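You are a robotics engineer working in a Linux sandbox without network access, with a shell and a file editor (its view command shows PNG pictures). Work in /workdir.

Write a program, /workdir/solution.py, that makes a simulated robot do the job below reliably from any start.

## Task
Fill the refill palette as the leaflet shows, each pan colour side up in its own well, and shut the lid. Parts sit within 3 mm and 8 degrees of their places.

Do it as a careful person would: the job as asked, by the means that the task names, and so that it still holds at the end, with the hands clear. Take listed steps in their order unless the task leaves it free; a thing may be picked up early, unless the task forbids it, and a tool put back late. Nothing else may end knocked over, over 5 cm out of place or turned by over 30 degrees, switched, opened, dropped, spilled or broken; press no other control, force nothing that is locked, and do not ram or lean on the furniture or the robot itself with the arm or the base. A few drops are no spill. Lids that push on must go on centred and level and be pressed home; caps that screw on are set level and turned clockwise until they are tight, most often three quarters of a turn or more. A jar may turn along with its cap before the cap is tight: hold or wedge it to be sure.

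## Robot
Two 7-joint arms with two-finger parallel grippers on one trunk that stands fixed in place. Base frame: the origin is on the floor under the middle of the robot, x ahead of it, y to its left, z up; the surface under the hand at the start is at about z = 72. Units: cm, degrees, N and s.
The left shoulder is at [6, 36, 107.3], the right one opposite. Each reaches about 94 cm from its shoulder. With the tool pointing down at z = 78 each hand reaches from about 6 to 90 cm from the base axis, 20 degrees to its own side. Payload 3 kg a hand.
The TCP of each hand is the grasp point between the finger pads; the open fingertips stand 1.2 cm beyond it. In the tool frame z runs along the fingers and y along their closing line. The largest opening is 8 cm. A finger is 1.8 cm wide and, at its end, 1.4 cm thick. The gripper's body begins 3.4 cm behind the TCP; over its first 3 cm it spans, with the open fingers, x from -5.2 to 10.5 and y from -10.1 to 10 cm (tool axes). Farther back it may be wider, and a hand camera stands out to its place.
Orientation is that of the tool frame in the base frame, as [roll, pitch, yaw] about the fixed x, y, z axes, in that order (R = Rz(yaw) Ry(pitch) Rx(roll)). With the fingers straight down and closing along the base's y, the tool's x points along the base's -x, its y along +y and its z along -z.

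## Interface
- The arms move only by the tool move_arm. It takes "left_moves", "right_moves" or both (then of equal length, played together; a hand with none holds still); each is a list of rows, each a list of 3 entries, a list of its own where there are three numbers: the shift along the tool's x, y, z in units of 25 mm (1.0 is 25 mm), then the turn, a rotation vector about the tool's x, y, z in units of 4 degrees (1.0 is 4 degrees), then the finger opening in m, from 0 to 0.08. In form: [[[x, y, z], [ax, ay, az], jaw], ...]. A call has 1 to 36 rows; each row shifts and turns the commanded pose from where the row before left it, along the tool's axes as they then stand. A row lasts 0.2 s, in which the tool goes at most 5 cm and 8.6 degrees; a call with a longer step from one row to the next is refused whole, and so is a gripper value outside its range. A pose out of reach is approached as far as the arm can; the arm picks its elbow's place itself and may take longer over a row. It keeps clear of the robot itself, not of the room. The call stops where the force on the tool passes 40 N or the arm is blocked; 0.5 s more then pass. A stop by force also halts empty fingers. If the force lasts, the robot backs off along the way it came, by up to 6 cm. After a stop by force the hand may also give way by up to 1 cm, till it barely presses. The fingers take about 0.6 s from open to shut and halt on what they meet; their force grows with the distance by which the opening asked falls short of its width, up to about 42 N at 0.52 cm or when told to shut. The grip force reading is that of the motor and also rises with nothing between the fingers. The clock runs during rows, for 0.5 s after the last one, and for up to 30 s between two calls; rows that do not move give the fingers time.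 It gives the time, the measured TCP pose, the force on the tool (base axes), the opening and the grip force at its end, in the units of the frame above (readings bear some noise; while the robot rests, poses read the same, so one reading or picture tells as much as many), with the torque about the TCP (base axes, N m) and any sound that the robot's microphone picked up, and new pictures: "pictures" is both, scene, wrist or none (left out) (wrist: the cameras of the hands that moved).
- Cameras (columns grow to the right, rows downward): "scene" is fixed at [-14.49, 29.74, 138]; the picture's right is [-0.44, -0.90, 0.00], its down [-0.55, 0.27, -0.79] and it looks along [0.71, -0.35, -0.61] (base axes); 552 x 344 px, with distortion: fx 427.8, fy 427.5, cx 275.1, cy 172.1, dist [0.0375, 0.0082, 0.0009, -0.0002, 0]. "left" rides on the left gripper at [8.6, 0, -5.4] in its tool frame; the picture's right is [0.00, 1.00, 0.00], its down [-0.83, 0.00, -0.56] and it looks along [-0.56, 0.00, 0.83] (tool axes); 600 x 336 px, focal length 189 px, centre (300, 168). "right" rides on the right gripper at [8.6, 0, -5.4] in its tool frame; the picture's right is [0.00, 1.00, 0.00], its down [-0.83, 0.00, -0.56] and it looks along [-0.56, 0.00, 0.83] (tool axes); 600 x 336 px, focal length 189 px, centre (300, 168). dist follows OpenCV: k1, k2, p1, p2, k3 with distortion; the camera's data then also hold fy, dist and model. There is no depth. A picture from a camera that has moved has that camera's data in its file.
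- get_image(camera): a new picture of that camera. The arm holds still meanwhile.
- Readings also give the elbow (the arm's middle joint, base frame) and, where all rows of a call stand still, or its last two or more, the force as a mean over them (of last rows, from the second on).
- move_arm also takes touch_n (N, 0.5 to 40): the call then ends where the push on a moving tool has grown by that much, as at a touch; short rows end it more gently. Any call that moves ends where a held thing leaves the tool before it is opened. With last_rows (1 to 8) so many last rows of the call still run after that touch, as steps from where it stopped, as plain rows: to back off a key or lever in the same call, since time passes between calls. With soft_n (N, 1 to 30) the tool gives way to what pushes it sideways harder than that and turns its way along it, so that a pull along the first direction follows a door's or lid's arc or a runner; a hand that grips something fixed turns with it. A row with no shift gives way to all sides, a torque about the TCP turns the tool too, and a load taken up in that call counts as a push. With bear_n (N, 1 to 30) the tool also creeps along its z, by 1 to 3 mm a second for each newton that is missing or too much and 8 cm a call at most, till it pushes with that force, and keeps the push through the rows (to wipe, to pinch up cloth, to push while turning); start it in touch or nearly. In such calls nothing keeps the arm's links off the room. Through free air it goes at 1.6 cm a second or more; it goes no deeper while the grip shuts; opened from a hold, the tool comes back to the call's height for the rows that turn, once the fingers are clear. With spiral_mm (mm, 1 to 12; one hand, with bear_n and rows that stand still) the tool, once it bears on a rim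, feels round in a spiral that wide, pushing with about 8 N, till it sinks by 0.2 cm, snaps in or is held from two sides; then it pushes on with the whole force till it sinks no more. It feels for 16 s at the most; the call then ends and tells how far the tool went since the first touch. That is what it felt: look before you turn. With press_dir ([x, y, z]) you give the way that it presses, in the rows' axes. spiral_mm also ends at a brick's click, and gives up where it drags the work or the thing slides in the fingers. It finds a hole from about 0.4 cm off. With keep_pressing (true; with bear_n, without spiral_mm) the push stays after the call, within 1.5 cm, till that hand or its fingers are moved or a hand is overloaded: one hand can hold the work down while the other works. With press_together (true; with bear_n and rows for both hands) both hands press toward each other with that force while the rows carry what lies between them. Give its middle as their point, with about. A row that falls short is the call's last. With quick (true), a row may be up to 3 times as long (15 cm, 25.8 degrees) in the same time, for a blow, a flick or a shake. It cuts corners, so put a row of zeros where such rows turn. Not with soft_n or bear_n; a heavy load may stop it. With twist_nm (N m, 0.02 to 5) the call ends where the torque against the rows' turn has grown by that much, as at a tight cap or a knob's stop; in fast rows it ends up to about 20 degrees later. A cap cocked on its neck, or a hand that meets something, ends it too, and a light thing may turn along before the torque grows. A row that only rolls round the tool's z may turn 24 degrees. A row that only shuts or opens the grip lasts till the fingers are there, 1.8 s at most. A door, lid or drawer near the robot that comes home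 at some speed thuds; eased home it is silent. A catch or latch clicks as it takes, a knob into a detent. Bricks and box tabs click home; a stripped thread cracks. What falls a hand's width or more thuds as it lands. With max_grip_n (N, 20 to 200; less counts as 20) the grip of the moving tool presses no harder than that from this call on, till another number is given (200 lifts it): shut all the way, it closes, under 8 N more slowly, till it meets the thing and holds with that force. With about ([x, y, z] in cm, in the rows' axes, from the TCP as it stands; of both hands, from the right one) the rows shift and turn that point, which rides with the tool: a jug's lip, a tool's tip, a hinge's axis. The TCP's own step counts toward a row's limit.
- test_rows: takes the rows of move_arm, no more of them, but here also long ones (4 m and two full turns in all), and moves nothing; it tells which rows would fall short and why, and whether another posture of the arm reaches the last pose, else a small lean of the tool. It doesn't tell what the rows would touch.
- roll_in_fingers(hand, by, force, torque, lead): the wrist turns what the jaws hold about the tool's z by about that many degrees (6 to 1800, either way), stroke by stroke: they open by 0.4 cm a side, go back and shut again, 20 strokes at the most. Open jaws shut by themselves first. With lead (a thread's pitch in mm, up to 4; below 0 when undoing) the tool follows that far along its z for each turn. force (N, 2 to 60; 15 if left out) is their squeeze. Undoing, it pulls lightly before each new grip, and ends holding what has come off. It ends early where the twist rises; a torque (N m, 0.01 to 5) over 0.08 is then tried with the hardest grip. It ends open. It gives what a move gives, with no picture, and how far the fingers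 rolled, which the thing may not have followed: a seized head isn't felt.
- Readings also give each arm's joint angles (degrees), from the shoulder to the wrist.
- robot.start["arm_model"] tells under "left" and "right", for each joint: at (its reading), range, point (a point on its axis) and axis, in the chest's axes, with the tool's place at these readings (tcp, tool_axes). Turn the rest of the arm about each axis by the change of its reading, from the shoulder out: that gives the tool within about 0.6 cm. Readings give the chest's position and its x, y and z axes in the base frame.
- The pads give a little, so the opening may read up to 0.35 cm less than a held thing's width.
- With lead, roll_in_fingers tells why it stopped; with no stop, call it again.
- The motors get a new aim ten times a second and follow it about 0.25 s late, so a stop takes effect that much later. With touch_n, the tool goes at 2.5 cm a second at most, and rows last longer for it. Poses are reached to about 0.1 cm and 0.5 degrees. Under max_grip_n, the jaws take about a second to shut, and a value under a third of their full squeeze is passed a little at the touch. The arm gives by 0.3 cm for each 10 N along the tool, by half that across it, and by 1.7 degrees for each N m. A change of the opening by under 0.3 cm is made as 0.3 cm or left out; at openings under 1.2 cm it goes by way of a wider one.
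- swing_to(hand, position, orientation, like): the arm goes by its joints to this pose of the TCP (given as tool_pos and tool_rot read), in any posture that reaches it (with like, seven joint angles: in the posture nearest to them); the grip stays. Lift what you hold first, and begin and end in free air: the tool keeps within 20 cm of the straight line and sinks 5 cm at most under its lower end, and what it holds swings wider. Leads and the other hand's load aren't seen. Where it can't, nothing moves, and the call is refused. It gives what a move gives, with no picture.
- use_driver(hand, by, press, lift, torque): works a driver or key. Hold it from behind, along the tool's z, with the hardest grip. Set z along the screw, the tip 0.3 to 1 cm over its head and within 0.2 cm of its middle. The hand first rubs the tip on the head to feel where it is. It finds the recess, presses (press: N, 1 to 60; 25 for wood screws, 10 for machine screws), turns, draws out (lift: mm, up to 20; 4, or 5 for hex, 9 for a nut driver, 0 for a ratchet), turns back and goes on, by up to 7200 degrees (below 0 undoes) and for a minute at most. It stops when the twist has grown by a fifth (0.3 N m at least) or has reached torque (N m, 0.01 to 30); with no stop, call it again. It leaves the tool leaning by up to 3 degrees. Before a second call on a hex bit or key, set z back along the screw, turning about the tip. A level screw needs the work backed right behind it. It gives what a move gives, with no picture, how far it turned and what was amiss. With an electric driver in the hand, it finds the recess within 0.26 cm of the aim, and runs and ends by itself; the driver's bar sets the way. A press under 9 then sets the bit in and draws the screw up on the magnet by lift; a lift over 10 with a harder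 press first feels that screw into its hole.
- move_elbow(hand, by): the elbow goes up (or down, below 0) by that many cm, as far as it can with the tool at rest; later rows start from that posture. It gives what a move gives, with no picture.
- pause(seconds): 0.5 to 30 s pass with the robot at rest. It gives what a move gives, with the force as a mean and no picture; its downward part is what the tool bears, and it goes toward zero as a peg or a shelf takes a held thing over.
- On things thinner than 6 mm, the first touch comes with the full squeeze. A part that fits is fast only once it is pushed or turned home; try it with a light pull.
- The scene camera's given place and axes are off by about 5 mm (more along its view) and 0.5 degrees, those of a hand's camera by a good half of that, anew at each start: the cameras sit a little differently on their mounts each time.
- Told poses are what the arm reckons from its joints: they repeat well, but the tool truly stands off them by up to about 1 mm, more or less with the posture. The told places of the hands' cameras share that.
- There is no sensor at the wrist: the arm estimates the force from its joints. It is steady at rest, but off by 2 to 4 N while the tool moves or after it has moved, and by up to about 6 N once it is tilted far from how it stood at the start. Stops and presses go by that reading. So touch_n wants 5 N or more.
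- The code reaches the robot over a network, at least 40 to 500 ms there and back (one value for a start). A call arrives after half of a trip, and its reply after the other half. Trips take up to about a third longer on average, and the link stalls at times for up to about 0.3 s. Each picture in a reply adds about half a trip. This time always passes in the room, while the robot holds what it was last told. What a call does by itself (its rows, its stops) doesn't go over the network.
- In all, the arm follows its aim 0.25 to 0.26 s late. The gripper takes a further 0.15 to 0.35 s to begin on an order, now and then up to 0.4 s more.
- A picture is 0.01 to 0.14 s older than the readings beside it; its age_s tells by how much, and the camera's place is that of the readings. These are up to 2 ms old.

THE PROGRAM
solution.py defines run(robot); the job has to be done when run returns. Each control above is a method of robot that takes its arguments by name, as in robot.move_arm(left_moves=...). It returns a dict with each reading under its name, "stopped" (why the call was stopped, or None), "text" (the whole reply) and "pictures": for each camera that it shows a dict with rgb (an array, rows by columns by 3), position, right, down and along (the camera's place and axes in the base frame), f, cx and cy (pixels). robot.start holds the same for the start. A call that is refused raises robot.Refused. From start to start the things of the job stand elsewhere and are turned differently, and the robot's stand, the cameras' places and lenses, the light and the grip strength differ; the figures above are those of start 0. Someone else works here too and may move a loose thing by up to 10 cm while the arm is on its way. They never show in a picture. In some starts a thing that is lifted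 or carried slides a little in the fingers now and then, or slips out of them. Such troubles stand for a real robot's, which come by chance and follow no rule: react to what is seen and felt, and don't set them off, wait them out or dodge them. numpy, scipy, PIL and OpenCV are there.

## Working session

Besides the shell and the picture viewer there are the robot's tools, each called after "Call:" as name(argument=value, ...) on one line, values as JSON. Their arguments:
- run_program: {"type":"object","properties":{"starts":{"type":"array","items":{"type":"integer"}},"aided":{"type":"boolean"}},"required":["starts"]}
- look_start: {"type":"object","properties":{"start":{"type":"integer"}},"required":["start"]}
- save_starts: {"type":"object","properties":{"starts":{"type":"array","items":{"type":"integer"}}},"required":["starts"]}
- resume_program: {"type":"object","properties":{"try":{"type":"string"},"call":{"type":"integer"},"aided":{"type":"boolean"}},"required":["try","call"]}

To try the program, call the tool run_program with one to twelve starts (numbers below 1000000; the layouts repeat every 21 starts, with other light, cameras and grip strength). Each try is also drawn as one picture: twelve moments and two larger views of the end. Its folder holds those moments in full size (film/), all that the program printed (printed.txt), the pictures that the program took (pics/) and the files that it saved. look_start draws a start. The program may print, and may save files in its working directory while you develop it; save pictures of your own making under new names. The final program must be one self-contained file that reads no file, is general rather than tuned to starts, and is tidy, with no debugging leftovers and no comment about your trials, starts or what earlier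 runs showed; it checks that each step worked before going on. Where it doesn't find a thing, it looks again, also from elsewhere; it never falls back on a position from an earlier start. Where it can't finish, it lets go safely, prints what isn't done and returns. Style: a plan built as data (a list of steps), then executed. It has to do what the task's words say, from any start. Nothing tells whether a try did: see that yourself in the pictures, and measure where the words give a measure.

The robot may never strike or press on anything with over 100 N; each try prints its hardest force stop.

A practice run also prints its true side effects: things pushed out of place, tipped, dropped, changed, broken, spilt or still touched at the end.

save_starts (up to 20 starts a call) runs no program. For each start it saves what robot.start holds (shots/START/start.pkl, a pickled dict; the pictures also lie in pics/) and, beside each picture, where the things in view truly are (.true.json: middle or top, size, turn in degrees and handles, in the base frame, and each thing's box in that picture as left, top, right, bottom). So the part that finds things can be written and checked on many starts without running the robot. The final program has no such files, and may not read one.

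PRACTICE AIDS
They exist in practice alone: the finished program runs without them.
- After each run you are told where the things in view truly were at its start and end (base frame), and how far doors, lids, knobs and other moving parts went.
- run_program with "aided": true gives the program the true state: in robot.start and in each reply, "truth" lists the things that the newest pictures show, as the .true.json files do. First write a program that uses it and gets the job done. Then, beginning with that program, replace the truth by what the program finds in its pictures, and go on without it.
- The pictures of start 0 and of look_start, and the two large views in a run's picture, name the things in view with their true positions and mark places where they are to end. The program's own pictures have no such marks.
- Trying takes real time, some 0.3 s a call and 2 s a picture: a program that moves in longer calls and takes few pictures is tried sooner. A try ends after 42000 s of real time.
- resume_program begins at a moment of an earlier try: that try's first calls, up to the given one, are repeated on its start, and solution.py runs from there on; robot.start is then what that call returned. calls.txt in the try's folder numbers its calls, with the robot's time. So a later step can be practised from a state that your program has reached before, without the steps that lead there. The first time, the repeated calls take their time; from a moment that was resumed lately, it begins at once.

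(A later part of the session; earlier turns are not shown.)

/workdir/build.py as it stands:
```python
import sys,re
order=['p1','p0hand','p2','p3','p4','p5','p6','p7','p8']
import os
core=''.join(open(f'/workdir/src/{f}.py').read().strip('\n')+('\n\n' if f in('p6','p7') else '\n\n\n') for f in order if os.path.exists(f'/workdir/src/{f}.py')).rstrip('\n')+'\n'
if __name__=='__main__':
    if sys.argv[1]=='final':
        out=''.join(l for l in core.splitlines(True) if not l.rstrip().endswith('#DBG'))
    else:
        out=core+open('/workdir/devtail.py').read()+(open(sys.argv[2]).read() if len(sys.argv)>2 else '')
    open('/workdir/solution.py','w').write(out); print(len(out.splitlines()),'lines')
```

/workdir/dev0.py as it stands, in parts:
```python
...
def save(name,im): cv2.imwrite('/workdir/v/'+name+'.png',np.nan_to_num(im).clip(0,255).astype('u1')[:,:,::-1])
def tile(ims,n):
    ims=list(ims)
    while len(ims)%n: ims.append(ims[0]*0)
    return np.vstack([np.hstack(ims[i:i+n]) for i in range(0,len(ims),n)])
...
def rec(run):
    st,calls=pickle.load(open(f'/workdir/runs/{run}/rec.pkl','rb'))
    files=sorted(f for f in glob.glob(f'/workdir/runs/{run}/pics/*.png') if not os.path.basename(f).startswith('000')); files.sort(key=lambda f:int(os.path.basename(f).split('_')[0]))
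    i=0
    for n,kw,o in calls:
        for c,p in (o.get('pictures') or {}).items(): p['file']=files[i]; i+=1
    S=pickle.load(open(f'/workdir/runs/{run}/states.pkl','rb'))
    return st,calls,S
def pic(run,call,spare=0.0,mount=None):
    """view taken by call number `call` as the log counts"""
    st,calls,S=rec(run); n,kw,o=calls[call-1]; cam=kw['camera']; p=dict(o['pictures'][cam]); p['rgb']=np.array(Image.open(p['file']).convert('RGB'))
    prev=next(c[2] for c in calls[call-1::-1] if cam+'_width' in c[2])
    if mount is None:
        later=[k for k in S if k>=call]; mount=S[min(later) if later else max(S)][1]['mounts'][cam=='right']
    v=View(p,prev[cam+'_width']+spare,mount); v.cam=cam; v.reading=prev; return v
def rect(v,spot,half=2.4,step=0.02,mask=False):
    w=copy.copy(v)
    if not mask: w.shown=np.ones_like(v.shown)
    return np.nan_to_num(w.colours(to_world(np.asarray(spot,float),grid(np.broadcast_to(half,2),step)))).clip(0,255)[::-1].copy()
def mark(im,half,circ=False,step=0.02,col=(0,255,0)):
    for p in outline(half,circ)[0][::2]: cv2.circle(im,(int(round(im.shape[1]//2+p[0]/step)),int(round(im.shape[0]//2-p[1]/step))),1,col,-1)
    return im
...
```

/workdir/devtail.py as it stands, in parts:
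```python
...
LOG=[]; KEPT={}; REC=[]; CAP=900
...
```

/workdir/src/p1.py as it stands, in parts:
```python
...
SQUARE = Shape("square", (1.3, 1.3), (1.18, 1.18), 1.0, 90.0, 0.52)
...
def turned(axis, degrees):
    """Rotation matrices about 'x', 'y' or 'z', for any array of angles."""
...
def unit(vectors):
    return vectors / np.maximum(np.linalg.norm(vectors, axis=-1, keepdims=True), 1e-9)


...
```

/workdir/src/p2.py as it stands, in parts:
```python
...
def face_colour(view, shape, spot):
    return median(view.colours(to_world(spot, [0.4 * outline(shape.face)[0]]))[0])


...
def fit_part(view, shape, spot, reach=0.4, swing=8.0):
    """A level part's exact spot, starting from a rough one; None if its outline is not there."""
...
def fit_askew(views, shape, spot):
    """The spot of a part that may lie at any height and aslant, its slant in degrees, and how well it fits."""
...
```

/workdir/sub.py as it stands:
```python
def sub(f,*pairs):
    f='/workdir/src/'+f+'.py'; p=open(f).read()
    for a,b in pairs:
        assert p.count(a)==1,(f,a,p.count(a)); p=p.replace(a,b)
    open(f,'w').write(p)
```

```bash
cd /workdir && cat src/p8.py devtail.py dev0.py xdrop.py sub.py lg; ls runs runs/012*
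```

```text
    # ----------------------------------------------------------------- the lid

    def push_lid(self, angle):
        """Lead the lid to an angle with the shut fingertips, which then still touch it."""
        angles = np.linspace(self.lid + np.sign(self.lid - angle) * 7, angle, int(abs(self.lid - angle) / 3) + 4)
        options = []
        for hand in self.hands:
            boxes = self.obstacles(hand, lid=False, tray=False)
            for heading in headings_on(0, self.palette[3]):
                poses = lid_pushes(self.palette, angles, heading)
                start = grasp_costs(hand, poses[:1], self.obstacles(hand), 0.0)[0]
                cost = max(start, grasp_costs(hand, poses[::4], boxes, 0.0).max()) + 3 * (hand is not self.active)
                options.append((cost + abs(wrap(heading - self.palette[3] - 90, 180)) / 30, hand, poses))
        cost, hand, poses = min(options, key=lambda option: option[0])
        log('PUSH', self.lid, angle, hand.name, cost, poses[0], poses[-1])  #DBG
        if np.isinf(cost):
            raise Trouble("no hand can get at the lid")
        self.go(hand, raised(poses[0]), 0.0)
        hand.set_jaws(0.0)
        hand.lead(poses[0])
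        hand.play(poses[1:], touch_n=15)
        self.lid = angle
        return hand, poses

    def leave_lid(self, hand, away):
        """Take the fingers off the lid and see how it stands."""
        hand.straight(hand.pose + away)
        hand.straight(raised(hand.pose, HOVER + 1))
        views = self.look_around(self.palette, 2)
        self.find_palette_again(views, 4)
        self.note_lid(views)
        log('lid now', self.lid)  #DBG

    def swing_lid(self, angle):
        hand, poses = self.push_lid(angle)
        self.leave_lid(hand, np.r_[unit(poses[-2, :2] - poses[-1, :2]), 0, 0, 0])
        if abs(self.lid - angle) > 6:
            raise Trouble("the lid did not follow")

    def hindered(self, well):
        """Whether a part is much easier to get at with the lid tipped forward."""
        costs = [min([move.cost for move in self.fetchings(well, lid)], default=99) for lid in (self.lid_open, TIPPED)]
        return costs[0] > costs[1] + 4

    def clear_behind_lid(self):
        """Tip the lid forward and fetch out the parts that it keeps the hands from."""
        wells = [well for well, spot in self.loose.items()
                 if to_local(self.palette, spot)[1] > 0 and not self.direct_move(well, spot, self.seatings(well))
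                 and self.hindered(well)]
        self.swing_lid(TIPPED)
        for well in wells:
            if well in self.loose and self.staging_move(well, self.lid_open):
                self.stage(well, self.lid_open)

    def shut_lid(self):
        """Ease the lid down and press it home."""
        hand, poses = self.push_lid(0.0)
        for force in (15, 30):
            hand.straight(raised(poses[-1], -1.2), 0.1, touch_n=force)
            log(hand.reading['text'][-300:])  #DBG
        self.leave_lid(hand, np.zeros(5))
        if self.lid > 3:
            raise Trouble("the lid did not stay shut")

    # -------------------------------------------------------- checks and mishaps

    def inspect(self):
        """See that every part lies in its well, and fill again what does not."""
        views = self.look_around(self.palette, 3)
        self.find_palette_again(views)
        for well in WELLS:
            if well in self.seated and not any(self.sits(view, well) for view in views):
                self.lose(well, self.well_spot(well))
        for well in WELLS:
            self.fill(well)

    def recover(self):
        """Get the working hand free and empty, so that a step can begin anew."""
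        hand = self.active
        if hand.pose[2] < TABLE + HOVER + 1:
            hand.straight(raised(hand.pose, HOVER - 0.5))
        if hand.hold:
            move = hand.hold.move
            self.set_down(hand, move.target if self.astray(hand.hold.well) else move.source)

    def withdraw(self):
        self.recover()
        self.go(self.active, self.active.rest, 8.0)


# -------------------------------------------------------------------- the plan


@dataclass(frozen=True)
class Step:
    aim: str
    action: object
    arguments: tuple = ()
    tries: int = 4
    needs: str = ""    # the aim of the step without which this one makes no sense


RAISE, FIND, CHECK = "raise the hands", "find the palette and its parts", "see every part in its well"
PLAN = [
    Step(RAISE, Job.raise_hands),
    Step(FIND, Job.survey, needs=RAISE),
    Step("calibrate the right hand's camera", Job.calibrate_right_hand, tries=2, needs=FIND),
    *[Step(f"set the {well.name} into its well", Job.fill, (well,), tries=7, needs=FIND) for well in WELLS],
    Step(CHECK, Job.inspect, tries=5, needs=FIND),
    Step("shut the lid", Job.shut_lid, needs=CHECK),
    Step("take the hands away", Job.withdraw),
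]


def attempt(job, step):
    """Work at a step until it holds. Returns None, or what kept it from being done."""
    reason = None
    for _ in range(step.tries):
        try:
            if reason or job.active.hold:
                job.recover()
            step.action(job, *step.arguments)
            return None
        except (Trouble, job.robot.Refused) as trouble:
            reason = str(trouble)
            log('TROUBLE', step.aim, reason)  #DBG
            if isinstance(trouble, Slipped):
                job.lose(trouble.well, trouble.place)
    return reason


def run(robot):
    job = Job(robot)
    keep('job', job)  #DBG
    undone = {}
    for step in PLAN:
        reason = "an earlier step is not done" if step.needs in undone else attempt(job, step)
        if reason:
            undone[step.aim] = reason
    print("\n".join(f"Not done: {aim} ({reason})." for aim, reason in undone.items())
          or "The palette is filled and its lid is shut.")

import pickle, time, traceback
np.set_printoptions(suppress=True, linewidth=250, precision=2, legacy='1.25')
LOG=[]; KEPT={}; REC=[]; CAP=900
def log(*a): LOG.append('[%d] '%len(REC)+' '.join('%.2f'%x if isinstance(x,(float,np.floating)) else str(x) for x in a))
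def keep(k,v): KEPT[k]=v
class Recorder:
    def __init__(s,r): s.r=r; s.start=r.start; s.Refused=r.Refused
    def __getattr__(s,n):
        def call(**kw):
            if len(REC)>=CAP: raise RuntimeError('call cap')
            out=getattr(s.r,n)(**kw)
            REC.append((n,kw,{k:({c:{a:b for a,b in p.items() if a!='rgb'} for c,p in v.items()} if k=='pictures' else v) for k,v in out.items()})); return out
        return call
_run=globals().get('run')
def state(job): return dict(palette=job.palette,lid=job.lid,lid_open=job.lid_open,leaflet=job.leaflet,light=job.light,clutter=[(b.middle,b.axes,b.half) for b in job.clutter],loose={w.name:s.copy() for w,s in job.loose.items()},seated=[w.name for w in job.seated],mounts=[h.mount for h in job.hands],calibrated=[h.calibrated for h in job.hands],active=job.active.name,safe=list(job.safe_places))
STATES={}
_attempt=attempt
def attempt(job,step):
    STATES[len(REC)]=(step.aim,state(job)); log('STEP',step.aim)
    return _attempt(job,step)
def run(robot):
    t0=time.time()
    try: _run(Recorder(robot))
    except Exception: print(traceback.format_exc()[-500:]); log(traceback.format_exc())
    finally:
        last=next((c[2]['text'] for c in REC[::-1] if 'stops so far' in c[2].get('text','') or 'hardest' in c[2].get('text','')),'')
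        print(len(REC),'calls; slips',sum(' SLIP ' in l for l in LOG),'troubles',sum(' TROUBLE ' in l for l in LOG),[l for l in last.splitlines() if 'hardest' in l])
        log('real',time.time()-t0,'cpu',time.process_time())
        open('log.txt','w').write('\n'.join(LOG)+'\n')
        pickle.dump(({k:v for k,v in robot.start.items() if k!='pictures'},REC),open('rec.pkl','wb'))
        pickle.dump(STATES,open('states.pkl','wb'))
import sys,pickle,time,os
from build import core
exec(compile(core+open('/workdir/devtail.py').read(),'core','exec'))
from vis0 import survey,load
np.set_printoptions(suppress=True,linewidth=200,precision=2)
TR=pickle.load(open('/workdir/v/truth.pkl','rb'))
def views_of(S,tags,mount=np.zeros(6)): return [View(S[t],S[t]['reading'][S[t]['cam']+'_width'],mount) for t in tags]
SV=['s0','s1','s2','s3','s4','s5']
def save(name,im): cv2.imwrite('/workdir/v/'+name+'.png',np.nan_to_num(im).clip(0,255).astype('u1')[:,:,::-1])
def tile(ims,n):
    ims=list(ims)
    while len(ims)%n: ims.append(ims[0]*0)
    return np.vstack([np.hstack(ims[i:i+n]) for i in range(0,len(ims),n)])
def drawbox(im,v,b,col):
    c=b.corners(); p=v.project(c)
    for i in range(8):
        for j in (1,2,4):
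            if not i&j and ((c[[i,i|j]]-v.position)@v.axes[:,2]>1).all(): cv2.line(im,tuple((p[i]*8).astype(int).tolist()),tuple((p[i|j]*8).astype(int).tolist()),col,1,cv2.LINE_AA,3)
import glob,json
from PIL import Image
def record(run):
    """start, calls with pictures restored"""
    st,calls=pickle.load(open(f'/workdir/runs/{run}/rec.pkl','rb'))
    files=sorted(f for f in glob.glob(f'/workdir/runs/{run}/pics/*.png') if not os.path.basename(f).startswith('000')); files.sort(key=lambda f:int(os.path.basename(f).split('_')[0]))
    i=0
    for n,kw,o in calls:
        for c,p in (o.get('pictures') or {}).items():
            p['rgb']=np.array(Image.open(files[i]).convert('RGB')); p['file']=files[i]; i+=1
    return st,calls
class Replay:
    class Refused(Exception): pass
    def __init__(s,run): s.start,s.calls=record(run); s.i=0
    def __getattr__(s,n):
        def call(**kw):
            m,k,o=s.calls[s.i]; assert m==n,(s.i,m,n); s.i+=1; return o
        return call
def fk(model,q):
    P=np.array(model['point'],float); A=np.array(model['axis'],float); tcp=np.array(model['tcp'],float)
    for i in range(7):
        R=Rotation.from_rotvec(A[i]*(q[i]-model['at'][i]),degrees=True).as_matrix()
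        P[i+1:]=(P[i+1:]-P[i])@R.T+P[i]; A[i+1:]=A[i+1:]@R.T; tcp=R@(tcp-P[i])+P[i]
    return P,A,tcp
def world_job(w,run='009_start5'):
    class R: start=pickle.load(open(f'/workdir/runs/{run}/rec.pkl','rb'))[0]
    job=Job(R); job.palette=w['palette']; job.lid=w['lid']; job.leaflet=w['leaflet']; job.light=w['light']
    job.clutter=[Box(*b) for b in w['clutter']]; job.loose={x:w['loose'][x.name] for x in WELLS if x.name in w['loose']}
    job.safe_places=[s[:2] for s in job.loose.values()]
    return job
def topview(job,k=5,extra=()):
    im=np.full((110*k,100*k,3),255,'u1')
    def px(p): return np.stack([(p[...,0]-15)*k,(55-p[...,1])*k],-1)
    def box(b,col,fill=False):
        h=cv2.convexHull((px(b.corners())*8).astype(np.int32))
        cv2.polylines(im,[h],True,col,1,cv2.LINE_AA,3)
    for b in sorted(job.clutter,key=lambda b:b.corners()[:,2].max()):
        h=(b.corners()[:,2].max()-72)/18; box(b,(int(255*h),0,int(255*(1-h))))
    for b in job.upright()+job.tray_boxes(): box(b,(120,120,120))
    box(lid_box(job.palette,job.lid),(0,160,0))
    for w,s in job.loose.items():
        h=cv2.convexHull((px(job.part_box(w,s).corners())*8).astype(np.int32)); cv2.fillConvexPoly(im,h,w.colour,cv2.LINE_AA,3); box(job.part_box(w,s),(0,0,0))
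    for a in job.hands: cv2.circle(im,tuple(px(a.shoulder).astype(int).tolist()),80*k,(200,200,0),1)
    return im
def why(job,hand,pose,boxes,opening):
    pose=np.atleast_2d(pose); fingers=FINGER_BALLS+[0,opening/2,0,-0.35]
    balls=np.vstack([HAND_BALLS,fingers,fingers*[1,-1,1,1]]); axes=tool_axes(pose)
    links,th,slack=hand.links(pose,axes)
    c=np.concatenate([pose[:,None,:3]+balls[:,:3]@axes.transpose(0,2,1),links],1)[0]; r=np.r_[balls[:,3],np.full(links.shape[1],th)]
    d=np.array([b.distance(c)-r for b in boxes]); i,j=np.unravel_index(d.argmin(),d.shape)
    return 'slack %.0f room %.2f box %s half %s ball %s'%(slack[0],d[i,j],boxes[i].middle.round(0),boxes[i].half.round(1),balls[j].round(1) if j<len(balls) else 'link%d'%(j-len(balls)))
WN={w.name.split()[0]:w for w in WELLS}
import re,functools
@functools.lru_cache(4)
def rec(run):
    st,calls=pickle.load(open(f'/workdir/runs/{run}/rec.pkl','rb'))
    files=sorted(f for f in glob.glob(f'/workdir/runs/{run}/pics/*.png') if not os.path.basename(f).startswith('000')); files.sort(key=lambda f:int(os.path.basename(f).split('_')[0]))
    i=0
    for n,kw,o in calls:
        for c,p in (o.get('pictures') or {}).items(): p['file']=files[i]; i+=1
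    S=pickle.load(open(f'/workdir/runs/{run}/states.pkl','rb'))
    return st,calls,S
def pic(run,call,spare=0.0,mount=None):
    """view taken by call number `call` as the log counts"""
    st,calls,S=rec(run); n,kw,o=calls[call-1]; cam=kw['camera']; p=dict(o['pictures'][cam]); p['rgb']=np.array(Image.open(p['file']).convert('RGB'))
    prev=next(c[2] for c in calls[call-1::-1] if cam+'_width' in c[2])
    if mount is None:
        later=[k for k in S if k>=call]; mount=S[min(later) if later else max(S)][1]['mounts'][cam=='right']
    v=View(p,prev[cam+'_width']+spare,mount); v.cam=cam; v.reading=prev; return v
def rect(v,spot,half=2.4,step=0.02,mask=False):
    w=copy.copy(v)
    if not mask: w.shown=np.ones_like(v.shown)
    return np.nan_to_num(w.colours(to_world(np.asarray(spot,float),grid(np.broadcast_to(half,2),step)))).clip(0,255)[::-1].copy()
def mark(im,half,circ=False,step=0.02,col=(0,255,0)):
    for p in outline(half,circ)[0][::2]: cv2.circle(im,(int(round(im.shape[1]//2+p[0]/step)),int(round(im.shape[0]//2-p[1]/step))),1,col,-1)
    return im
def fits(run):
    out=[]
    for l in open(f'/workdir/runs/{run}/log.txt'):
        m=re.match(r'\[(\d+)\] fit (\w+) \[(.*?)\] \[(.*?)\] (\S+) (\S+) (\S+)',l)
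        if m: out.append((int(m[1]),{'square':SQUARE,'round':ROUND,'stick':STICK}[m[2]],np.array(m[3].split(),float),float(m[6]),float(m[7])))
    return out

DROPS={}
_play=Hand.play
_dice=np.random.default_rng(5)
def play(s,poses,**o):
    job=KEPT['job']; poses=np.array(poses)
    if s.hold and DROPS.get(s.hold.well.name,0)>0 and s.hold.move.grip in SEATING_GRIPS and not o and np.linalg.norm(poses[-1,:2]-s.pose[:2])>6:
        d=job.tray_boxes()[0].distance(poses[:,:3]*[1,1,0]+[0,0,72.5]); near=np.nonzero(d<1.5)[0]
        if len(near) and len(poses)<=36:
            k=max(_dice.choice(near)-1,0); well=s.hold.well; DROPS[well.name]-=1; s.hold=None
            tcps=np.vstack([s.pose,*poses])[:,:3]; axes=np.concatenate([s.axes[None],tool_axes(poses)])
            shifts=np.einsum("nij,ni->nj",axes[:-1],np.diff(tcps,axis=0))/2.5
            turns=Rotation.from_matrix(axes[:-1].transpose(0,2,1)@axes[1:]).as_rotvec(degrees=True)/4
            rows=[[a,b,0.0 if i<k else (s.width+1)/100] for i,(a,b) in enumerate(zip(shifts.tolist(),turns.tolist()))][:k+4]
            s.jaw=s.width+1; s.note(s.robot.move_arm(**{f"{s.name}_moves":rows})); log('DROP',well.name,to_local(job.palette,s.pose))
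            raise Slipped(well,at_height(s.pose,DECK))
    return _play(s,poses,**o)
Hand.play=play
def sub(f,*pairs):
    f='/workdir/src/'+f+'.py'; p=open(f).read()
    for a,b in pairs:
        assert p.count(a)==1,(f,a,p.count(a)); p=p.replace(a,b)
    open(f,'w').write(p)
#!/bin/bash
# lg RUN FROM TO [pattern] : log lines by call number, trimmed
awk -v a=$2 -v b=$3 '{n=substr($1,2)+0; if(n>=a&&n<=b)print}' /workdir/runs/$1/log.txt | grep -E "${4:-.}" | sed -E 's/\[[-0-9., ]+\] sw/sw/; s/None t/t/; s/ +/ /g; s/\[ /[/g; s/ \]/]/g; s/stopped in row ([0-9]+) \([a-z ]+\): the force on the tool changed[^;]*;[^t]*the commanded pose is now the measured one/TOUCH\1/; s/; the commanded pose is now the measured one//; s/array//g; s/Grip\(tilt=(-?[0-9]+), shift=([0-9.]+), bite=([0-9.]+)\)/G\1,\2/' | cut -c1-${W:-190}
runs:
002_start5
003_start1
004_start1
005_start1
006_start0
006_start10
006_start2
006_start3
006_start4
006_start5
006_start6
006_start7
006_start8
006_start9
007_start1
007_start11
007_start12
007_start13
007_start14
007_start15
007_start16
007_start17
007_start18
007_start19
008_start0
008_start7
009_start0
009_start1
009_start2
009_start3
009_start4
009_start5
009_start6
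009_start7
009_start8
009_start9
010_start18
011_start18
011_start3
012_start18
012_start7

runs/012_start18:
calls.txt
film
film.png
log.txt
pics
printed.txt
rec.pkl
solution.py
states.pkl

runs/012_start7:
calls.txt
film
film.png
log.txt
pics
printed.txt
rec.pkl
solution.py
states.pkl
```

```bash
cd /workdir && ls runs/012_start18/pics | wc -l; ./lg 012_start18 60 135 'candidate|FOUND|SLIP|DROP|TROUBLE|STEP|STAGE|SEAT|sits'; echo; ./lg 012_start7 60 200 'candidate|FOUND|SLIP|DROP|TROUBLE|STEP|STAGE|SEAT|sits'; cat x3.py
```

```text
72
[66] SLIP yellow pan [66.39 -4.75 78.1 102.61 -8.2] stopped in row 12 (left hand): the held thing left the tool 149.70
[66] TROUBLE set the yellow pan into its well the part slipped out
[74] candidate [69.09 -2.65 73. 20.] 0.58 0.29 [69.09 -2.61 72.78 17.78] 6.34 0.78
[74] FOUND yellow pan (([69.09, -2.61, 72.78, 17.78]), 6.335315970846827)
[74] SEAT yellow pan left G-8,0.4 [69.47 -2.49 73.89 17.78 -8.] [59.2 -13.6 74.54 86.71 -8.] 10.60
[90] sits yellow pan (([-0.31, -0.05, 0.]), 0.24540629175891127)
[97] candidate [59.62 -13.87 73.65 0.] 0.53 0.42 [59.5 -14.07 73.45 -3.97] 13.32 0.67
[97] candidate [59.32 -14.02 74.15 0.] 0.47 0.38 [59.5 -14.07 73.45 -4.32] 12.98 0.67
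[97] candidate [59.62 -14.02 73. 0.] 0.47 0.40 [59.5 -14.07 73.45 -4.42] 13.47 0.66
[97] candidate [59.32 -13.87 74.65 0.] 0.34 0.38 [59.5 -14.07 73.46 -3.99] 12.70 0.68
[97] FOUND yellow pan (([59.5 , -14.07, 73.46, -3.99]), 12.70213936911586)
[97] TROUBLE set the yellow pan into its well no hand can get at the yellow pan
[97] TROUBLE set the yellow pan into its well no hand can get at the yellow pan
[97] TROUBLE set the yellow pan into its well no hand can get at the yellow pan
[97] TROUBLE set the yellow pan into its well no hand can get at the yellow pan
[97] TROUBLE set the yellow pan into its well no hand can get at the yellow pan
[97] TROUBLE set the yellow pan into its well no hand can get at the yellow pan
[97] STEP set the orange pan into its well
[97] TROUBLE set the orange pan into its well no hand can get at the yellow pan
[97] TROUBLE set the orange pan into its well no hand can get at the yellow pan
[97] TROUBLE set the orange pan into its well no hand can get at the yellow pan
[97] TROUBLE set the orange pan into its well no hand can get at the yellow pan
[97] TROUBLE set the orange pan into its well no hand can get at the yellow pan
[97] TROUBLE set the orange pan into its well no hand can get at the yellow pan
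[97] TROUBLE set the orange pan into its well no hand can get at the yellow pan
[97] STEP tip
[113] STEP open
[123] TROUBLE open the lid is not to be seen
[123] STEP shut
[134] TROUBLE shut no hand gets a view of it
[134] STEP take the hands away

[64] STAGE white pan left G0,0 0 [69.1 25.55 73.48 70. 0.] [72. 40. 73.48 70. 0.] 16.21
[75] STAGE pink pan left G-10,0 0 [82.45 10.25 73.62 150. -10.] [62. -6. 73.62 170. -10.] 20.63
[81] TROUBLE set the white pan into its well the left hand finds no way
[96] TROUBLE set the white pan into its well the lid is not to be seen
[96] SEAT white pan left G-8,0.4 [71.86 39.6 73.89 249.9 -8.] [53.41 24.68 74.54 230.33 -8.] 11.47
[96] TROUBLE set the white pan into its well the left hand finds no way
[96] SEAT white pan left G-8,0.4 [71.62 40.11 73.89 159.9 -8.] [53.41 24.68 74.54 230.33 -8.] 12.32
[96] TROUBLE set the white pan into its well the left hand finds no way
[96] SEAT white pan left G-8,0.4 [72.13 40.35 73.89 69.9 -8.] [53.41 24.68 74.54 230.33 -8.] 13.82
[96] TROUBLE set the white pan into its well the left hand finds no way
[96] SEAT white pan left G-8,0.4 [71.86 39.6 73.89 249.9 -8.] [53.41 24.68 74.54 230.33 -8.] 19.47
[96] TROUBLE set the white pan into its well the left hand finds no way
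[96] SEAT white pan left G-8,0.4 [71.62 40.11 73.89 159.9 -8.] [53.41 24.68 74.54 230.33 -8.] 20.32
[96] TROUBLE set the white pan into its well the left hand finds no way
[96] STEP set the yellow pan into its well
[96] SEAT yellow pan left G-4,0.4 [81.95 30.6 73.84 240. -4.] [56.57 22.07 74.49 230.33 -4.] 9.78
[96] TROUBLE set the yellow pan into its well the left hand finds no way
[96] SEAT yellow pan left G-8,0.4 [81.8 31.15 73.89 150. -8.] [56.57 22.07 74.54 230.33 -8.] 10.18
[96] TROUBLE set the yellow pan into its well the left hand finds no way
[96] SEAT yellow pan left G-4,0.4 [82.35 31.3 73.84 60. -4.] [56.57 22.07 74.49 230.33 -4.] 13.32
[96] TROUBLE set the yellow pan into its well the left hand finds no way
[96] SEAT yellow pan left G0,0.4 [81.8 31.15 73.78 150. 0.] [56.57 22.07 74.43 230.33 0.] 14.42
[96] TROUBLE set the yellow pan into its well the left hand finds no way
[96] SEAT yellow pan left G-4,0.4 [81.95 30.6 73.84 240. -4.] [56.57 22.07 74.49 230.33 -4.] 17.78
[96] TROUBLE set the yellow pan into its well the left hand finds no way
[96] SEAT yellow pan left G-4,0.4 [82.35 31.3 73.84 60. -4.] [56.57 22.07 74.49 230.33 -4.] 21.32
[96] TROUBLE set the yellow pan into its well the left hand finds no way
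[96] SEAT yellow pan left G0,0.4 [81.8 31.15 73.78 150. 0.] [56.57 22.07 74.43 230.33 0.] 22.42
[96] TROUBLE set the yellow pan into its well the left hand finds no way
[96] STEP set the orange pan into its well
[96] SEAT orange pan left G-8,0.4 [53.4 -6.85 73.89 180. -8.] [59.72 19.45 74.54 230.33 -8.] 9.55
[104] DROP orange pan [-1.89 4.87 5.64]
[104] TROUBLE set the orange pan into its well the part slipped out
[110] candidate [59.14 15.65 74.15 40.] 0.51 0.21 [59.17 15.56 74.08 41.18] 13.69 0.63
[110] candidate [59.29 15.65 73.65 40.] 0.44 0.21 [59.17 15.56 74.08 41.17] 13.47 0.64
[110] candidate [58.99 15.8 74.65 40.] 0.44 0.21 [59.14 15.53 74.07 39.57] 13.21 0.63
[110] candidate [59.29 15.2 73. 50.] 0.41 0.19 [59.17 15.59 74.12 40.89] 13.88 0.63
[110] FOUND orange pan (([59.17, 15.59, 74.12, 40.89]), 13.879846350392897)
[110] STAGE orange pan left G0,0 0 [59.17 15.59 74.72 220.89 0.] [54. 2. 73.6 220.89 0.] 20.19
[122] SEAT orange pan left G-8,0.4 [53.8 1.8 73.89 221. -8.] [59.72 19.45 74.54 230.33 -8.] 8.87
[136] sits orange pan (([-0.04, 0.04, 0.]), 0.6243196858217743)
[136] STEP tip
[146] STEP open
[156] TROUBLE open the lid is not to be seen
[156] STEP shut
[165] TROUBLE shut no hand gets a view of it
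[165] STEP take the hands away

DROPS={}
_play=Hand.play
_dice=np.random.default_rng(5)
def play(s,poses,**o):
    job=KEPT['job']; poses=np.array(poses)
    if s.hold and DROPS.get(s.hold.well.name,0)>0 and s.hold.move.grip in SEATING_GRIPS and not o and np.linalg.norm(poses[-1,:2]-s.pose[:2])>6:
        d=job.tray_boxes()[0].distance(poses[:,:3]*[1,1,0]+[0,0,72.5]); near=np.nonzero(d<1.5)[0]
        if len(near) and len(poses)<=36:
            k=max(_dice.choice(near)-1,0); well=s.hold.well; DROPS[well.name]-=1; s.hold=None
            tcps=np.vstack([s.pose,*poses])[:,:3]; axes=np.concatenate([s.axes[None],tool_axes(poses)])
            shifts=np.einsum("nij,ni->nj",axes[:-1],np.diff(tcps,axis=0))/2.5
            turns=Rotation.from_matrix(axes[:-1].transpose(0,2,1)@axes[1:]).as_rotvec(degrees=True)/4
            rows=[[a,b,0.0 if i<k else (s.width+1)/100] for i,(a,b) in enumerate(zip(shifts.tolist(),turns.tolist()))][:k+4]
            s.jaw=s.width+1; s.note(s.robot.move_arm(**{f"{s.name}_moves":rows})); log('DROP',well.name,to_local(job.palette,s.pose))
            raise Slipped(well,at_height(s.pose,DECK))
    return _play(s,poses,**o)
Hand.play=play
CAP=330
DROPS.update({'orange pan':1})
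PLAN=PLAN[:6]+[Step('tip',Job.swing_lid,(TIPPED,),1),Step('open',lambda j:j.swing_lid(j.lid_open),(),1),Step('shut',Job.shut_lid,(),1),PLAN[-1]]
```

```bash
cd /workdir && cat > t9.py <<'E'
from dev0 import *
def triangulate(views, spots):
    rays=unit(spots[:,:3]-[v.position for v in views])
    across=np.eye(3)-rays[:,:,None]*rays[:,None]
    p=np.linalg.solve(across.sum(0),(across@spots[:,:3,None]).sum(0))[:,0]
    return p,np.linalg.norm((across@(spots[:,:3]-p)[...,None])[...,0],axis=1)
cases=[('012_start18',range(67,75),[69.09,-2.65,73,20]),('012_start18',range(91,98),[59.62,-13.87,73.65,0]),('012_start7',range(105,111),[59.14,15.65,74.15,40])]
ims=[]
for run,rg,spot in cases:
    st,calls,S=rec(run); vs=[pic(run,c) for c in rg if calls[c-1][0]=='get_image']; spot=np.array(spot,float)
    f=[fit_part(v,SQUARE,spot,0.6) for v in vs]
    print(run,LOG[-len(vs):],sep='\n')
    ok=[(v,s) for v,s in zip(vs,f) if s is not None]
    if len(ok)>1: print(triangulate([v for v,s in ok],np.array([s for v,s in ok])))
    print(fit_askew(vs,SQUARE,spot))
    ims+= [mark(rect(v,spot if s is None else s,2.4,0.015),SQUARE.face,step=0.015) for v,s in zip(vs,f)]
    print([c[2].get('truth') and [t for t in c[2]['truth'] if np.hypot(*(np.array(t.get('centre',t.get('top',[0,0]))[:2])-spot[:2]))<1.5] for c in calls[rg[-1]-1:rg[-1]]])
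save('a',tile(ims,3))
E
python t9.py
```

```text
012_start18
['[0] fit square [69.02 -2.55 73.   19.27] [-0.03  0.11] -0.73 [1.   1.   0.58 1.  ] 0.06', '[0] fit square [69.08 -2.64 73.   18.46] [-0.    0.01] -1.54 [1. 1. 1. 1.] 0.03', '[0] fit square [69.1  -2.69 73.   18.06] [-0.   -0.04] -1.94 [1. 1. 1. 1.] 0.04']
(array([69.06, -2.62, 72.85]), array([0.02, 0.03, 0.02]))
(array([69.09, -2.61, 72.78, 17.78]), 6.335315970846827, 0.7767011038596847)
[[{'name': 'yellow eyeshadow pan', 'centre': [69.0, -2.7, 72.5], 'size': [2.6, 2.6, 1.0], 'yaw': -162.0, 'tilt': 0, 'foot_top_z': [72.0, 73.0]}]]
012_start18
['[0] fit square [ 59.45 -13.99  73.65  -4.02] [-0.17 -0.12] -4.02 [1.   0.58 0.25 1.  ] -0.03', '[0] fit square [ 59.55 -13.97  73.65  -0.35] [-0.07 -0.1 ] -0.35 [0.75 1.   1.   0.58] 0.04', '[0] fit square [ 59.44 -14.04  73.65  -2.42] [-0.18 -0.17] -2.42 [1.   0.92 0.83 1.  ] 0.02']
(array([ 59.48, -14.01,  73.55]), array([0.03, 0.05, 0.03]))
(array([ 59.5 , -14.07,  73.45,  -4.03]), 13.31049941846365, 0.6709964240694211)
[[{'name': 'yellow eyeshadow pan', 'centre': [59.4, -14.1, 73.2], 'size': [2.6, 2.6, 1.0], 'yaw': -93.0, 'tilt': 0, 'foot_top_z': [72.7, 73.7]}]]
012_start7
['[0] fit square [59.14 15.56 74.15 40.96] [-0.06 -0.07] 0.96 [0.67 1.   1.   0.92] -0.00', '[0] fit square [59.1  15.57 74.15 41.44] [-0.08 -0.04] 1.44 [1.   1.   0.92 1.  ] -0.08', '[0] fit square [59.13 15.59 74.15 42.66] [-0.05 -0.03] 2.66 [0.92 1.   0.92 0.75] -0.01']
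(array([59.13, 15.56, 74.12]), array([0.02, 0.01, 0.02]))
(array([59.17, 15.56, 74.08, 41.18]), 13.68571573045009, 0.6336276832088414)
[[{'name': 'refill palette', 'centre': [58.2, 14.5, 72.6], 'size': [25.6, 15.2, 1.2], 'yaw': -40.0, 'tilt': 0, 'foot_top_z': [72.0, 73.1]}, {'name': 'orange eyeshadow pan', 'centre': [59.1, 15.6, 73.7], 'size': [2.6, 2.6, 1.0], 'yaw': 131.0, 'tilt': 0, 'foot_top_z': [73.2, 74.2]}]]
```

View /workdir/v/a.png

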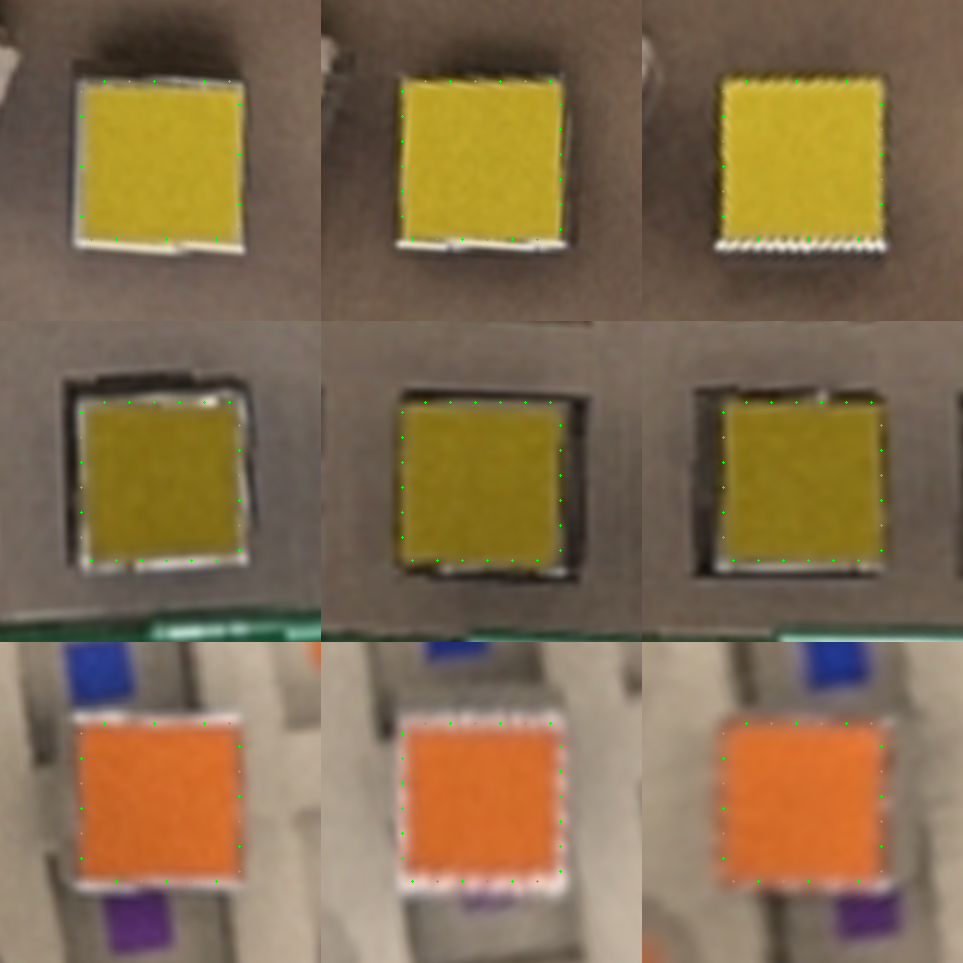

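```bash
cd /workdir && python - <<'E'
from dev0 import *
for run,a,b in (('012_start18',124,135),('012_start7',157,166)):
    st,calls,S=rec(run)
    for i in range(a,min(b,len(calls))+1):
        n,kw,o=calls[i-1]; h='left' if 'left_moves' in kw else 'right'
        print(i,n,len(kw.get(h+'_moves',[])),kw.get('touch_n'),o.get(h+'_tool_pos'),o.get(h+'_wrist_force'),o.get('heard'),(o.get('stopped') or '')[:60])
    print([ (i+1,c[2]['heard']) for i,c in enumerate(calls) if c[2].get('heard')])
print(calls[-1][2].keys())
E
./lg 012_start18 76 90 | cut -c1-170; ./lg 012_start18 97 123 'PUSH|lid|way'
```

```text
124 swing_to 0 None [34.02, -35.09, 113.99] [0.7, 0.2, 0.0] None 
125 move_arm 26 None [33.99, 34.84, 114.17] [1.7, 0.1, -1.7] None 
126 move_arm 13 None [52.12, -26.23, 89.39] [2.1, -0.2, 0.1] None 
127 move_arm 4 None [52.11, -26.25, 89.41] [1.9, -0.2, 0.0] None 
128 move_arm 4 None [52.39, -26.3, 85.83] [0.1, -0.4, -0.2] None 
129 move_arm 36 15 [53.44, -4.31, 78.09] [1.1, -0.1, 1.1] None 
130 move_arm 4 15 [53.47, -3.9, 75.83] [-2.1, -2.0, 4.7] None stopped in row 4 (right hand): the force on the tool changed
131 move_arm 19 15 [53.52, -3.8, 75.35] [0.3, 0.3, 0.4] click stopped in row 14 (right hand): the force on the tool change
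132 move_arm 14 30 [53.49, -3.81, 75.35] [-1.5, -0.9, 2.6] None stopped in row 13 (right hand): the force on the tool change
133 move_arm 1 None [53.49, -3.81, 75.35] [-1.6, -0.8, 2.8] None 
134 move_arm 5 None [53.43, -3.87, 79.96] [1.1, 0.9, -1.3] None 
135 swing_to 0 None [53.45, -3.89, 79.93] [0.4, -0.2, -0.6] None 
[(131, 'click')]
157 move_arm 18 None [69.26, 27.6, 89.62] [-2.2, 0.9, 2.1] None 
158 move_arm 4 None [69.26, 27.58, 89.64] [-2.2, 1.0, 2.1] None 
159 move_arm 4 None [69.23, 27.55, 85.97] [-1.5, -0.1, 2.5] None 
160 move_arm 36 15 [55.23, 10.76, 78.14] [-0.6, 0.3, 2.5] None 
161 move_arm 4 15 [54.88, 10.4, 75.44] [-2.3, 2.5, 5.4] click 
162 move_arm 15 15 [54.86, 10.41, 75.31] [-1.3, 0.8, 2.0] None stopped in row 8 (left hand): the force on the tool changed 
163 move_arm 13 30 [54.85, 10.43, 75.31] [-1.2, 1.9, 3.4] None stopped in row 13 (left hand): the force on the tool changed
164 move_arm 1 None [54.86, 10.41, 75.31] [-0.4, 1.3, 2.0] None 
165 move_arm 5 None [54.88, 10.44, 79.92] [-0.8, 0.4, 2.4] None 
166 move_arm 19 None [33.87, 34.86, 113.97] [0.1, -0.1, 1.6] None 
[(161, 'click')]
dict_keys(['stopped', 'text', 'time_s', 'left_tool_pos', 'left_tool_rot', 'left_wrist_force', 'left_wrist_torque', 'left_width', 'left_grasp_force', 'left_joint angles', 'left_elbow', 'right_tool_pos', 'right_tool_rot', 'right_wrist_force', 'right_wrist_torque', 'right_width', 'right_grasp_force', 'right_joint angles', 'right_elbow', "left joints allow a turn about the tool's z of", 'chest position', 'chest axes', 'truth', 'pictures'])
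[76] fit square [69.07 -2.64 73. 18.54] [-0.02 -0.02] 0.75 [1. 1. 1. 0.92] 0.02
[77] play left 3 [69.52 -2.46 74.96 18.41 -8.3] err [0.07 0.05 0.07 -0.12 -0.3] 3.80 [-1.9, 0.3, -2.9] t 167.00 sw -0.17 ey 20.00 twist -1.41 
[78] play left 1 [69.44 -2.55 74.84 18.4 -8.3] err [-0.01 -0.04 -0.05 -0.14 -0.3] 3.80 [-0.3, -1.2, -2.1] t 168.00 sw -0.17 ey 19.90 twist -1.53 
[79] play left 1 [69.46 -2.55 74.87 18.39 -7.6] err [0.01 -0.04 -0.02 -0.15 0.4] 3.80 [0.2, 2.0, -1.1] t 169.00 sw -0.45 ey 19.80 twist -1.54 
[80] play left 1 [69.45 -2.53 74.85 18.94 -7.9] err [-0. -0.02 -0.04 0.41 0.1] 3.80 [2.0, 1.3, -2.0] t 170.00 sw -0.17 ey 19.91 twist -1.59 
[81] play left 4 [69.47 -2.49 73.97 18.44 -8.] err [0.02 0.02 0.08 -0.09 0.] 3.80 [0.5, 1.6, -2.6] t 171.60 sw -0.27 ey 19.80 twist -1.54 
[82] jaws 0.00 2.51 17.10 None [69.47 -2.49 73.98 18.44 -8.]
[82] held [-0.28 0.02 1.03 0.09] [0.02 0.02 0.09 -0.09 0.] None
[83] play left 4 [69.44 -2.49 77.56 18.4 -8.3] err [-0.01 0.02 -0.03 -0.14 -0.3] 2.51 [-0.2, 0.9, -3.1] t 175.40 sw 0.19 ey 20.20 twist -1.22 
[83] way [[59.2, -13.6, 78.2, 86.7, -8.0]]
[84] play left 11 [59.19 -13.62 78.24 86.54 -8.2] err [-0.01 -0.02 -0. -0.17 -0.2] 2.51 [0.0, -1.0, -1.6] t 178.40 sw -7.57 ey 13.90 twist -8.61 
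[85] fit square [59.18 -13.93 77.26 86.31] [0.11 -0.01] -0.24 [1. 1. 0.25 1.] -0.01
[85] held now [-0.17 0.01 1.01 -0.24] [0.11 0.01 -0.02 -0.24]
[85] palette [53.33 -8.47 72.66 176.69] [-0.01 -0.02 0.01 -0.02] 13 14 True 0.42
[86] play left 3 [59.16 -13.61 75.43 86.8 -8.1] err [-0.03 0.04 -0.01 0.11 0.1] 2.51 [-0.1, 1.2, 0.1] t 180.90 sw -7.21 ey 13.50 twist -8.61 
[87] play left 6 [59.16 -13.62 74.63 86.8 -8.1] err [-0.03 0.03 0.24 0.11 0.1] 2.51 [-0.7, 1.3, 2.1] t 182.90 sw -7.14 ey 13.39 twist -8.54 
[87] down [-0.03 0.03 -0.01 0.11 0.1] (0, 0)
[88] jaws 2.90 2.92 1.10 None [59.27 -13.65 74.51 86.81 -8.1]
[89] play left 4 [59.13 -13.63 78.14 86.8 -8.1] err [-0.14 0.02 -0.07 -0.01 0.] 2.91 [-0.8, 1.1, -2.5] t 186.10 sw -8.08 ey 13.80 twist -8.89 
[90] fit square [59.48 -13.99 73.65 176.93] [-0.31 -0.05] 0.25 [1. 1. 1. 1.] -0.04
[90] sits yellow pan (([-0.31, -0.05, 0.]), 0.24540629175891127)
[90] way [[59.2, -13.6, 87.2, 90.0, 0.0]]
[97] PUSH 112.04 55.00 right 7.11 [52.31 -26.13 85.98 116.69 0.] [53.22 -10.38 86.17 116.69 0.]
[97] way [[34.0, 35.0, 114.0, 180.0, 0.0]]
[99] way [[52.3, -26.1, 89.7, 116.7, 0.0]]
[106] way [[34.0, -35.0, 114.0, 180.0, 0.0]]
[108] way [[53.0, -8.3, 86.2, 150.0, 0.0]]
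[110] way [[53.6, -8.3, 89.2, 109.9, 0.0], [53.6, -8.3, 89.2, 52.8, 0.0], [53.7, -8.3, 86.2, 30.0, 0.0]]
[113] lid 0.94 0.01 55.00
[113] lid now 54.79
[113] PUSH 54.79 112.90 left 3.32 [53.55 -4.58 85.18 86.69 -0.] [52.6 -21.06 86.71 86.69 0.]
[113] way [[53.7, -8.0, 89.3, 33.4, 0.2], [53.6, -4.6, 88.9, 86.7, 0.0]]
[119] way [[53.3, -9.8, 82.6, 90.0, 0.0]]
[121] way [[52.0, -8.5, 82.6, 0.0, 0.0]]
[123] lid 0.13 0.01 116.00
[123] TROUBLE open the lid is not to be seen
[123] PUSH 112.90 0.00 right 7.26 [52.29 -26.34 85.86 116.69 0.] [53.6 -3.77 75.25 116.69 -0.]
[123] way [[34.0, 35.0, 114.0, 180.0, 0.0]]
```

```bash
cd /workdir && python - <<'E'
from sub import sub
sub('p2',('''    gaps = np.array([-0.3, -0.1, 0.1, 0.3])
    rings = (points + gaps[:, None, None] * normals).reshape(-1, 2)
    signs = -np.repeat(np.sign(gaps), len(points))
    faces = [face_colour(view, shape, spot) for view in views]
    pose, spread = np.r_[spot, 0, 0], np.array([0.3, 0.3, 0.4, 6.0, 10.0, 10.0])
    for _ in range(16):
        trials = pose + spread * dice.normal(size=(400, 6))
        axes = turned("z", trials[:, 3]) @ turned("y", trials[:, 4]) @ turned("x", trials[:, 5])
        places = trials[:, None, :3] + rings @ axes.transpose(0, 2, 1)[:, :2]
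''','''    gaps = np.repeat([-0.25, -0.06, 0.06, 0.25], len(points))[:, None]
    points, normals, signs = np.tile(points, (4, 1)), np.tile(normals, (4, 1)), -np.sign(gaps[:, 0])
    faces = [face_colour(view, shape, spot) for view in views]
    pose, spread = np.r_[spot, 0, 0, 0], np.array([0.3, 0.3, 0.4, 6.0, 10.0, 10.0, 0.04])
    for _ in range(18):
        trials = pose + spread * dice.normal(size=(400, 7))
        axes = turned("z", trials[:, 3]) @ turned("y", trials[:, 4]) @ turned("x", trials[:, 5])
        rings = points + (gaps + np.clip(trials[:, 6, None, None], -0.15, 0.1)) * normals
        places = trials[:, None, :3] + rings @ axes.transpose(0, 2, 1)[:, :2]
'''))
E
sed -i 's/    print(run,LOG.*/    print(run)/' t9.py; sed -i '/truth/d' t9.py; python t9.py
```

```text
012_start18
(array([69.06, -2.62, 72.85]), array([0.02, 0.03, 0.02]))
(array([69.09, -2.65, 72.9 , 16.26]), 1.9524561609135045, 0.7405379332188102)
012_start18
(array([ 59.48, -14.01,  73.55]), array([0.03, 0.05, 0.03]))
(array([ 59.49, -14.06,  73.53,  -4.28]), 3.2103684348701007, 0.6560969738600155)
012_start7
(array([59.13, 15.56, 74.12]), array([0.02, 0.01, 0.02]))
(array([59.13, 15.55, 74.11, 39.88]), 5.8723858001253815, 0.6189247890996435)
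```

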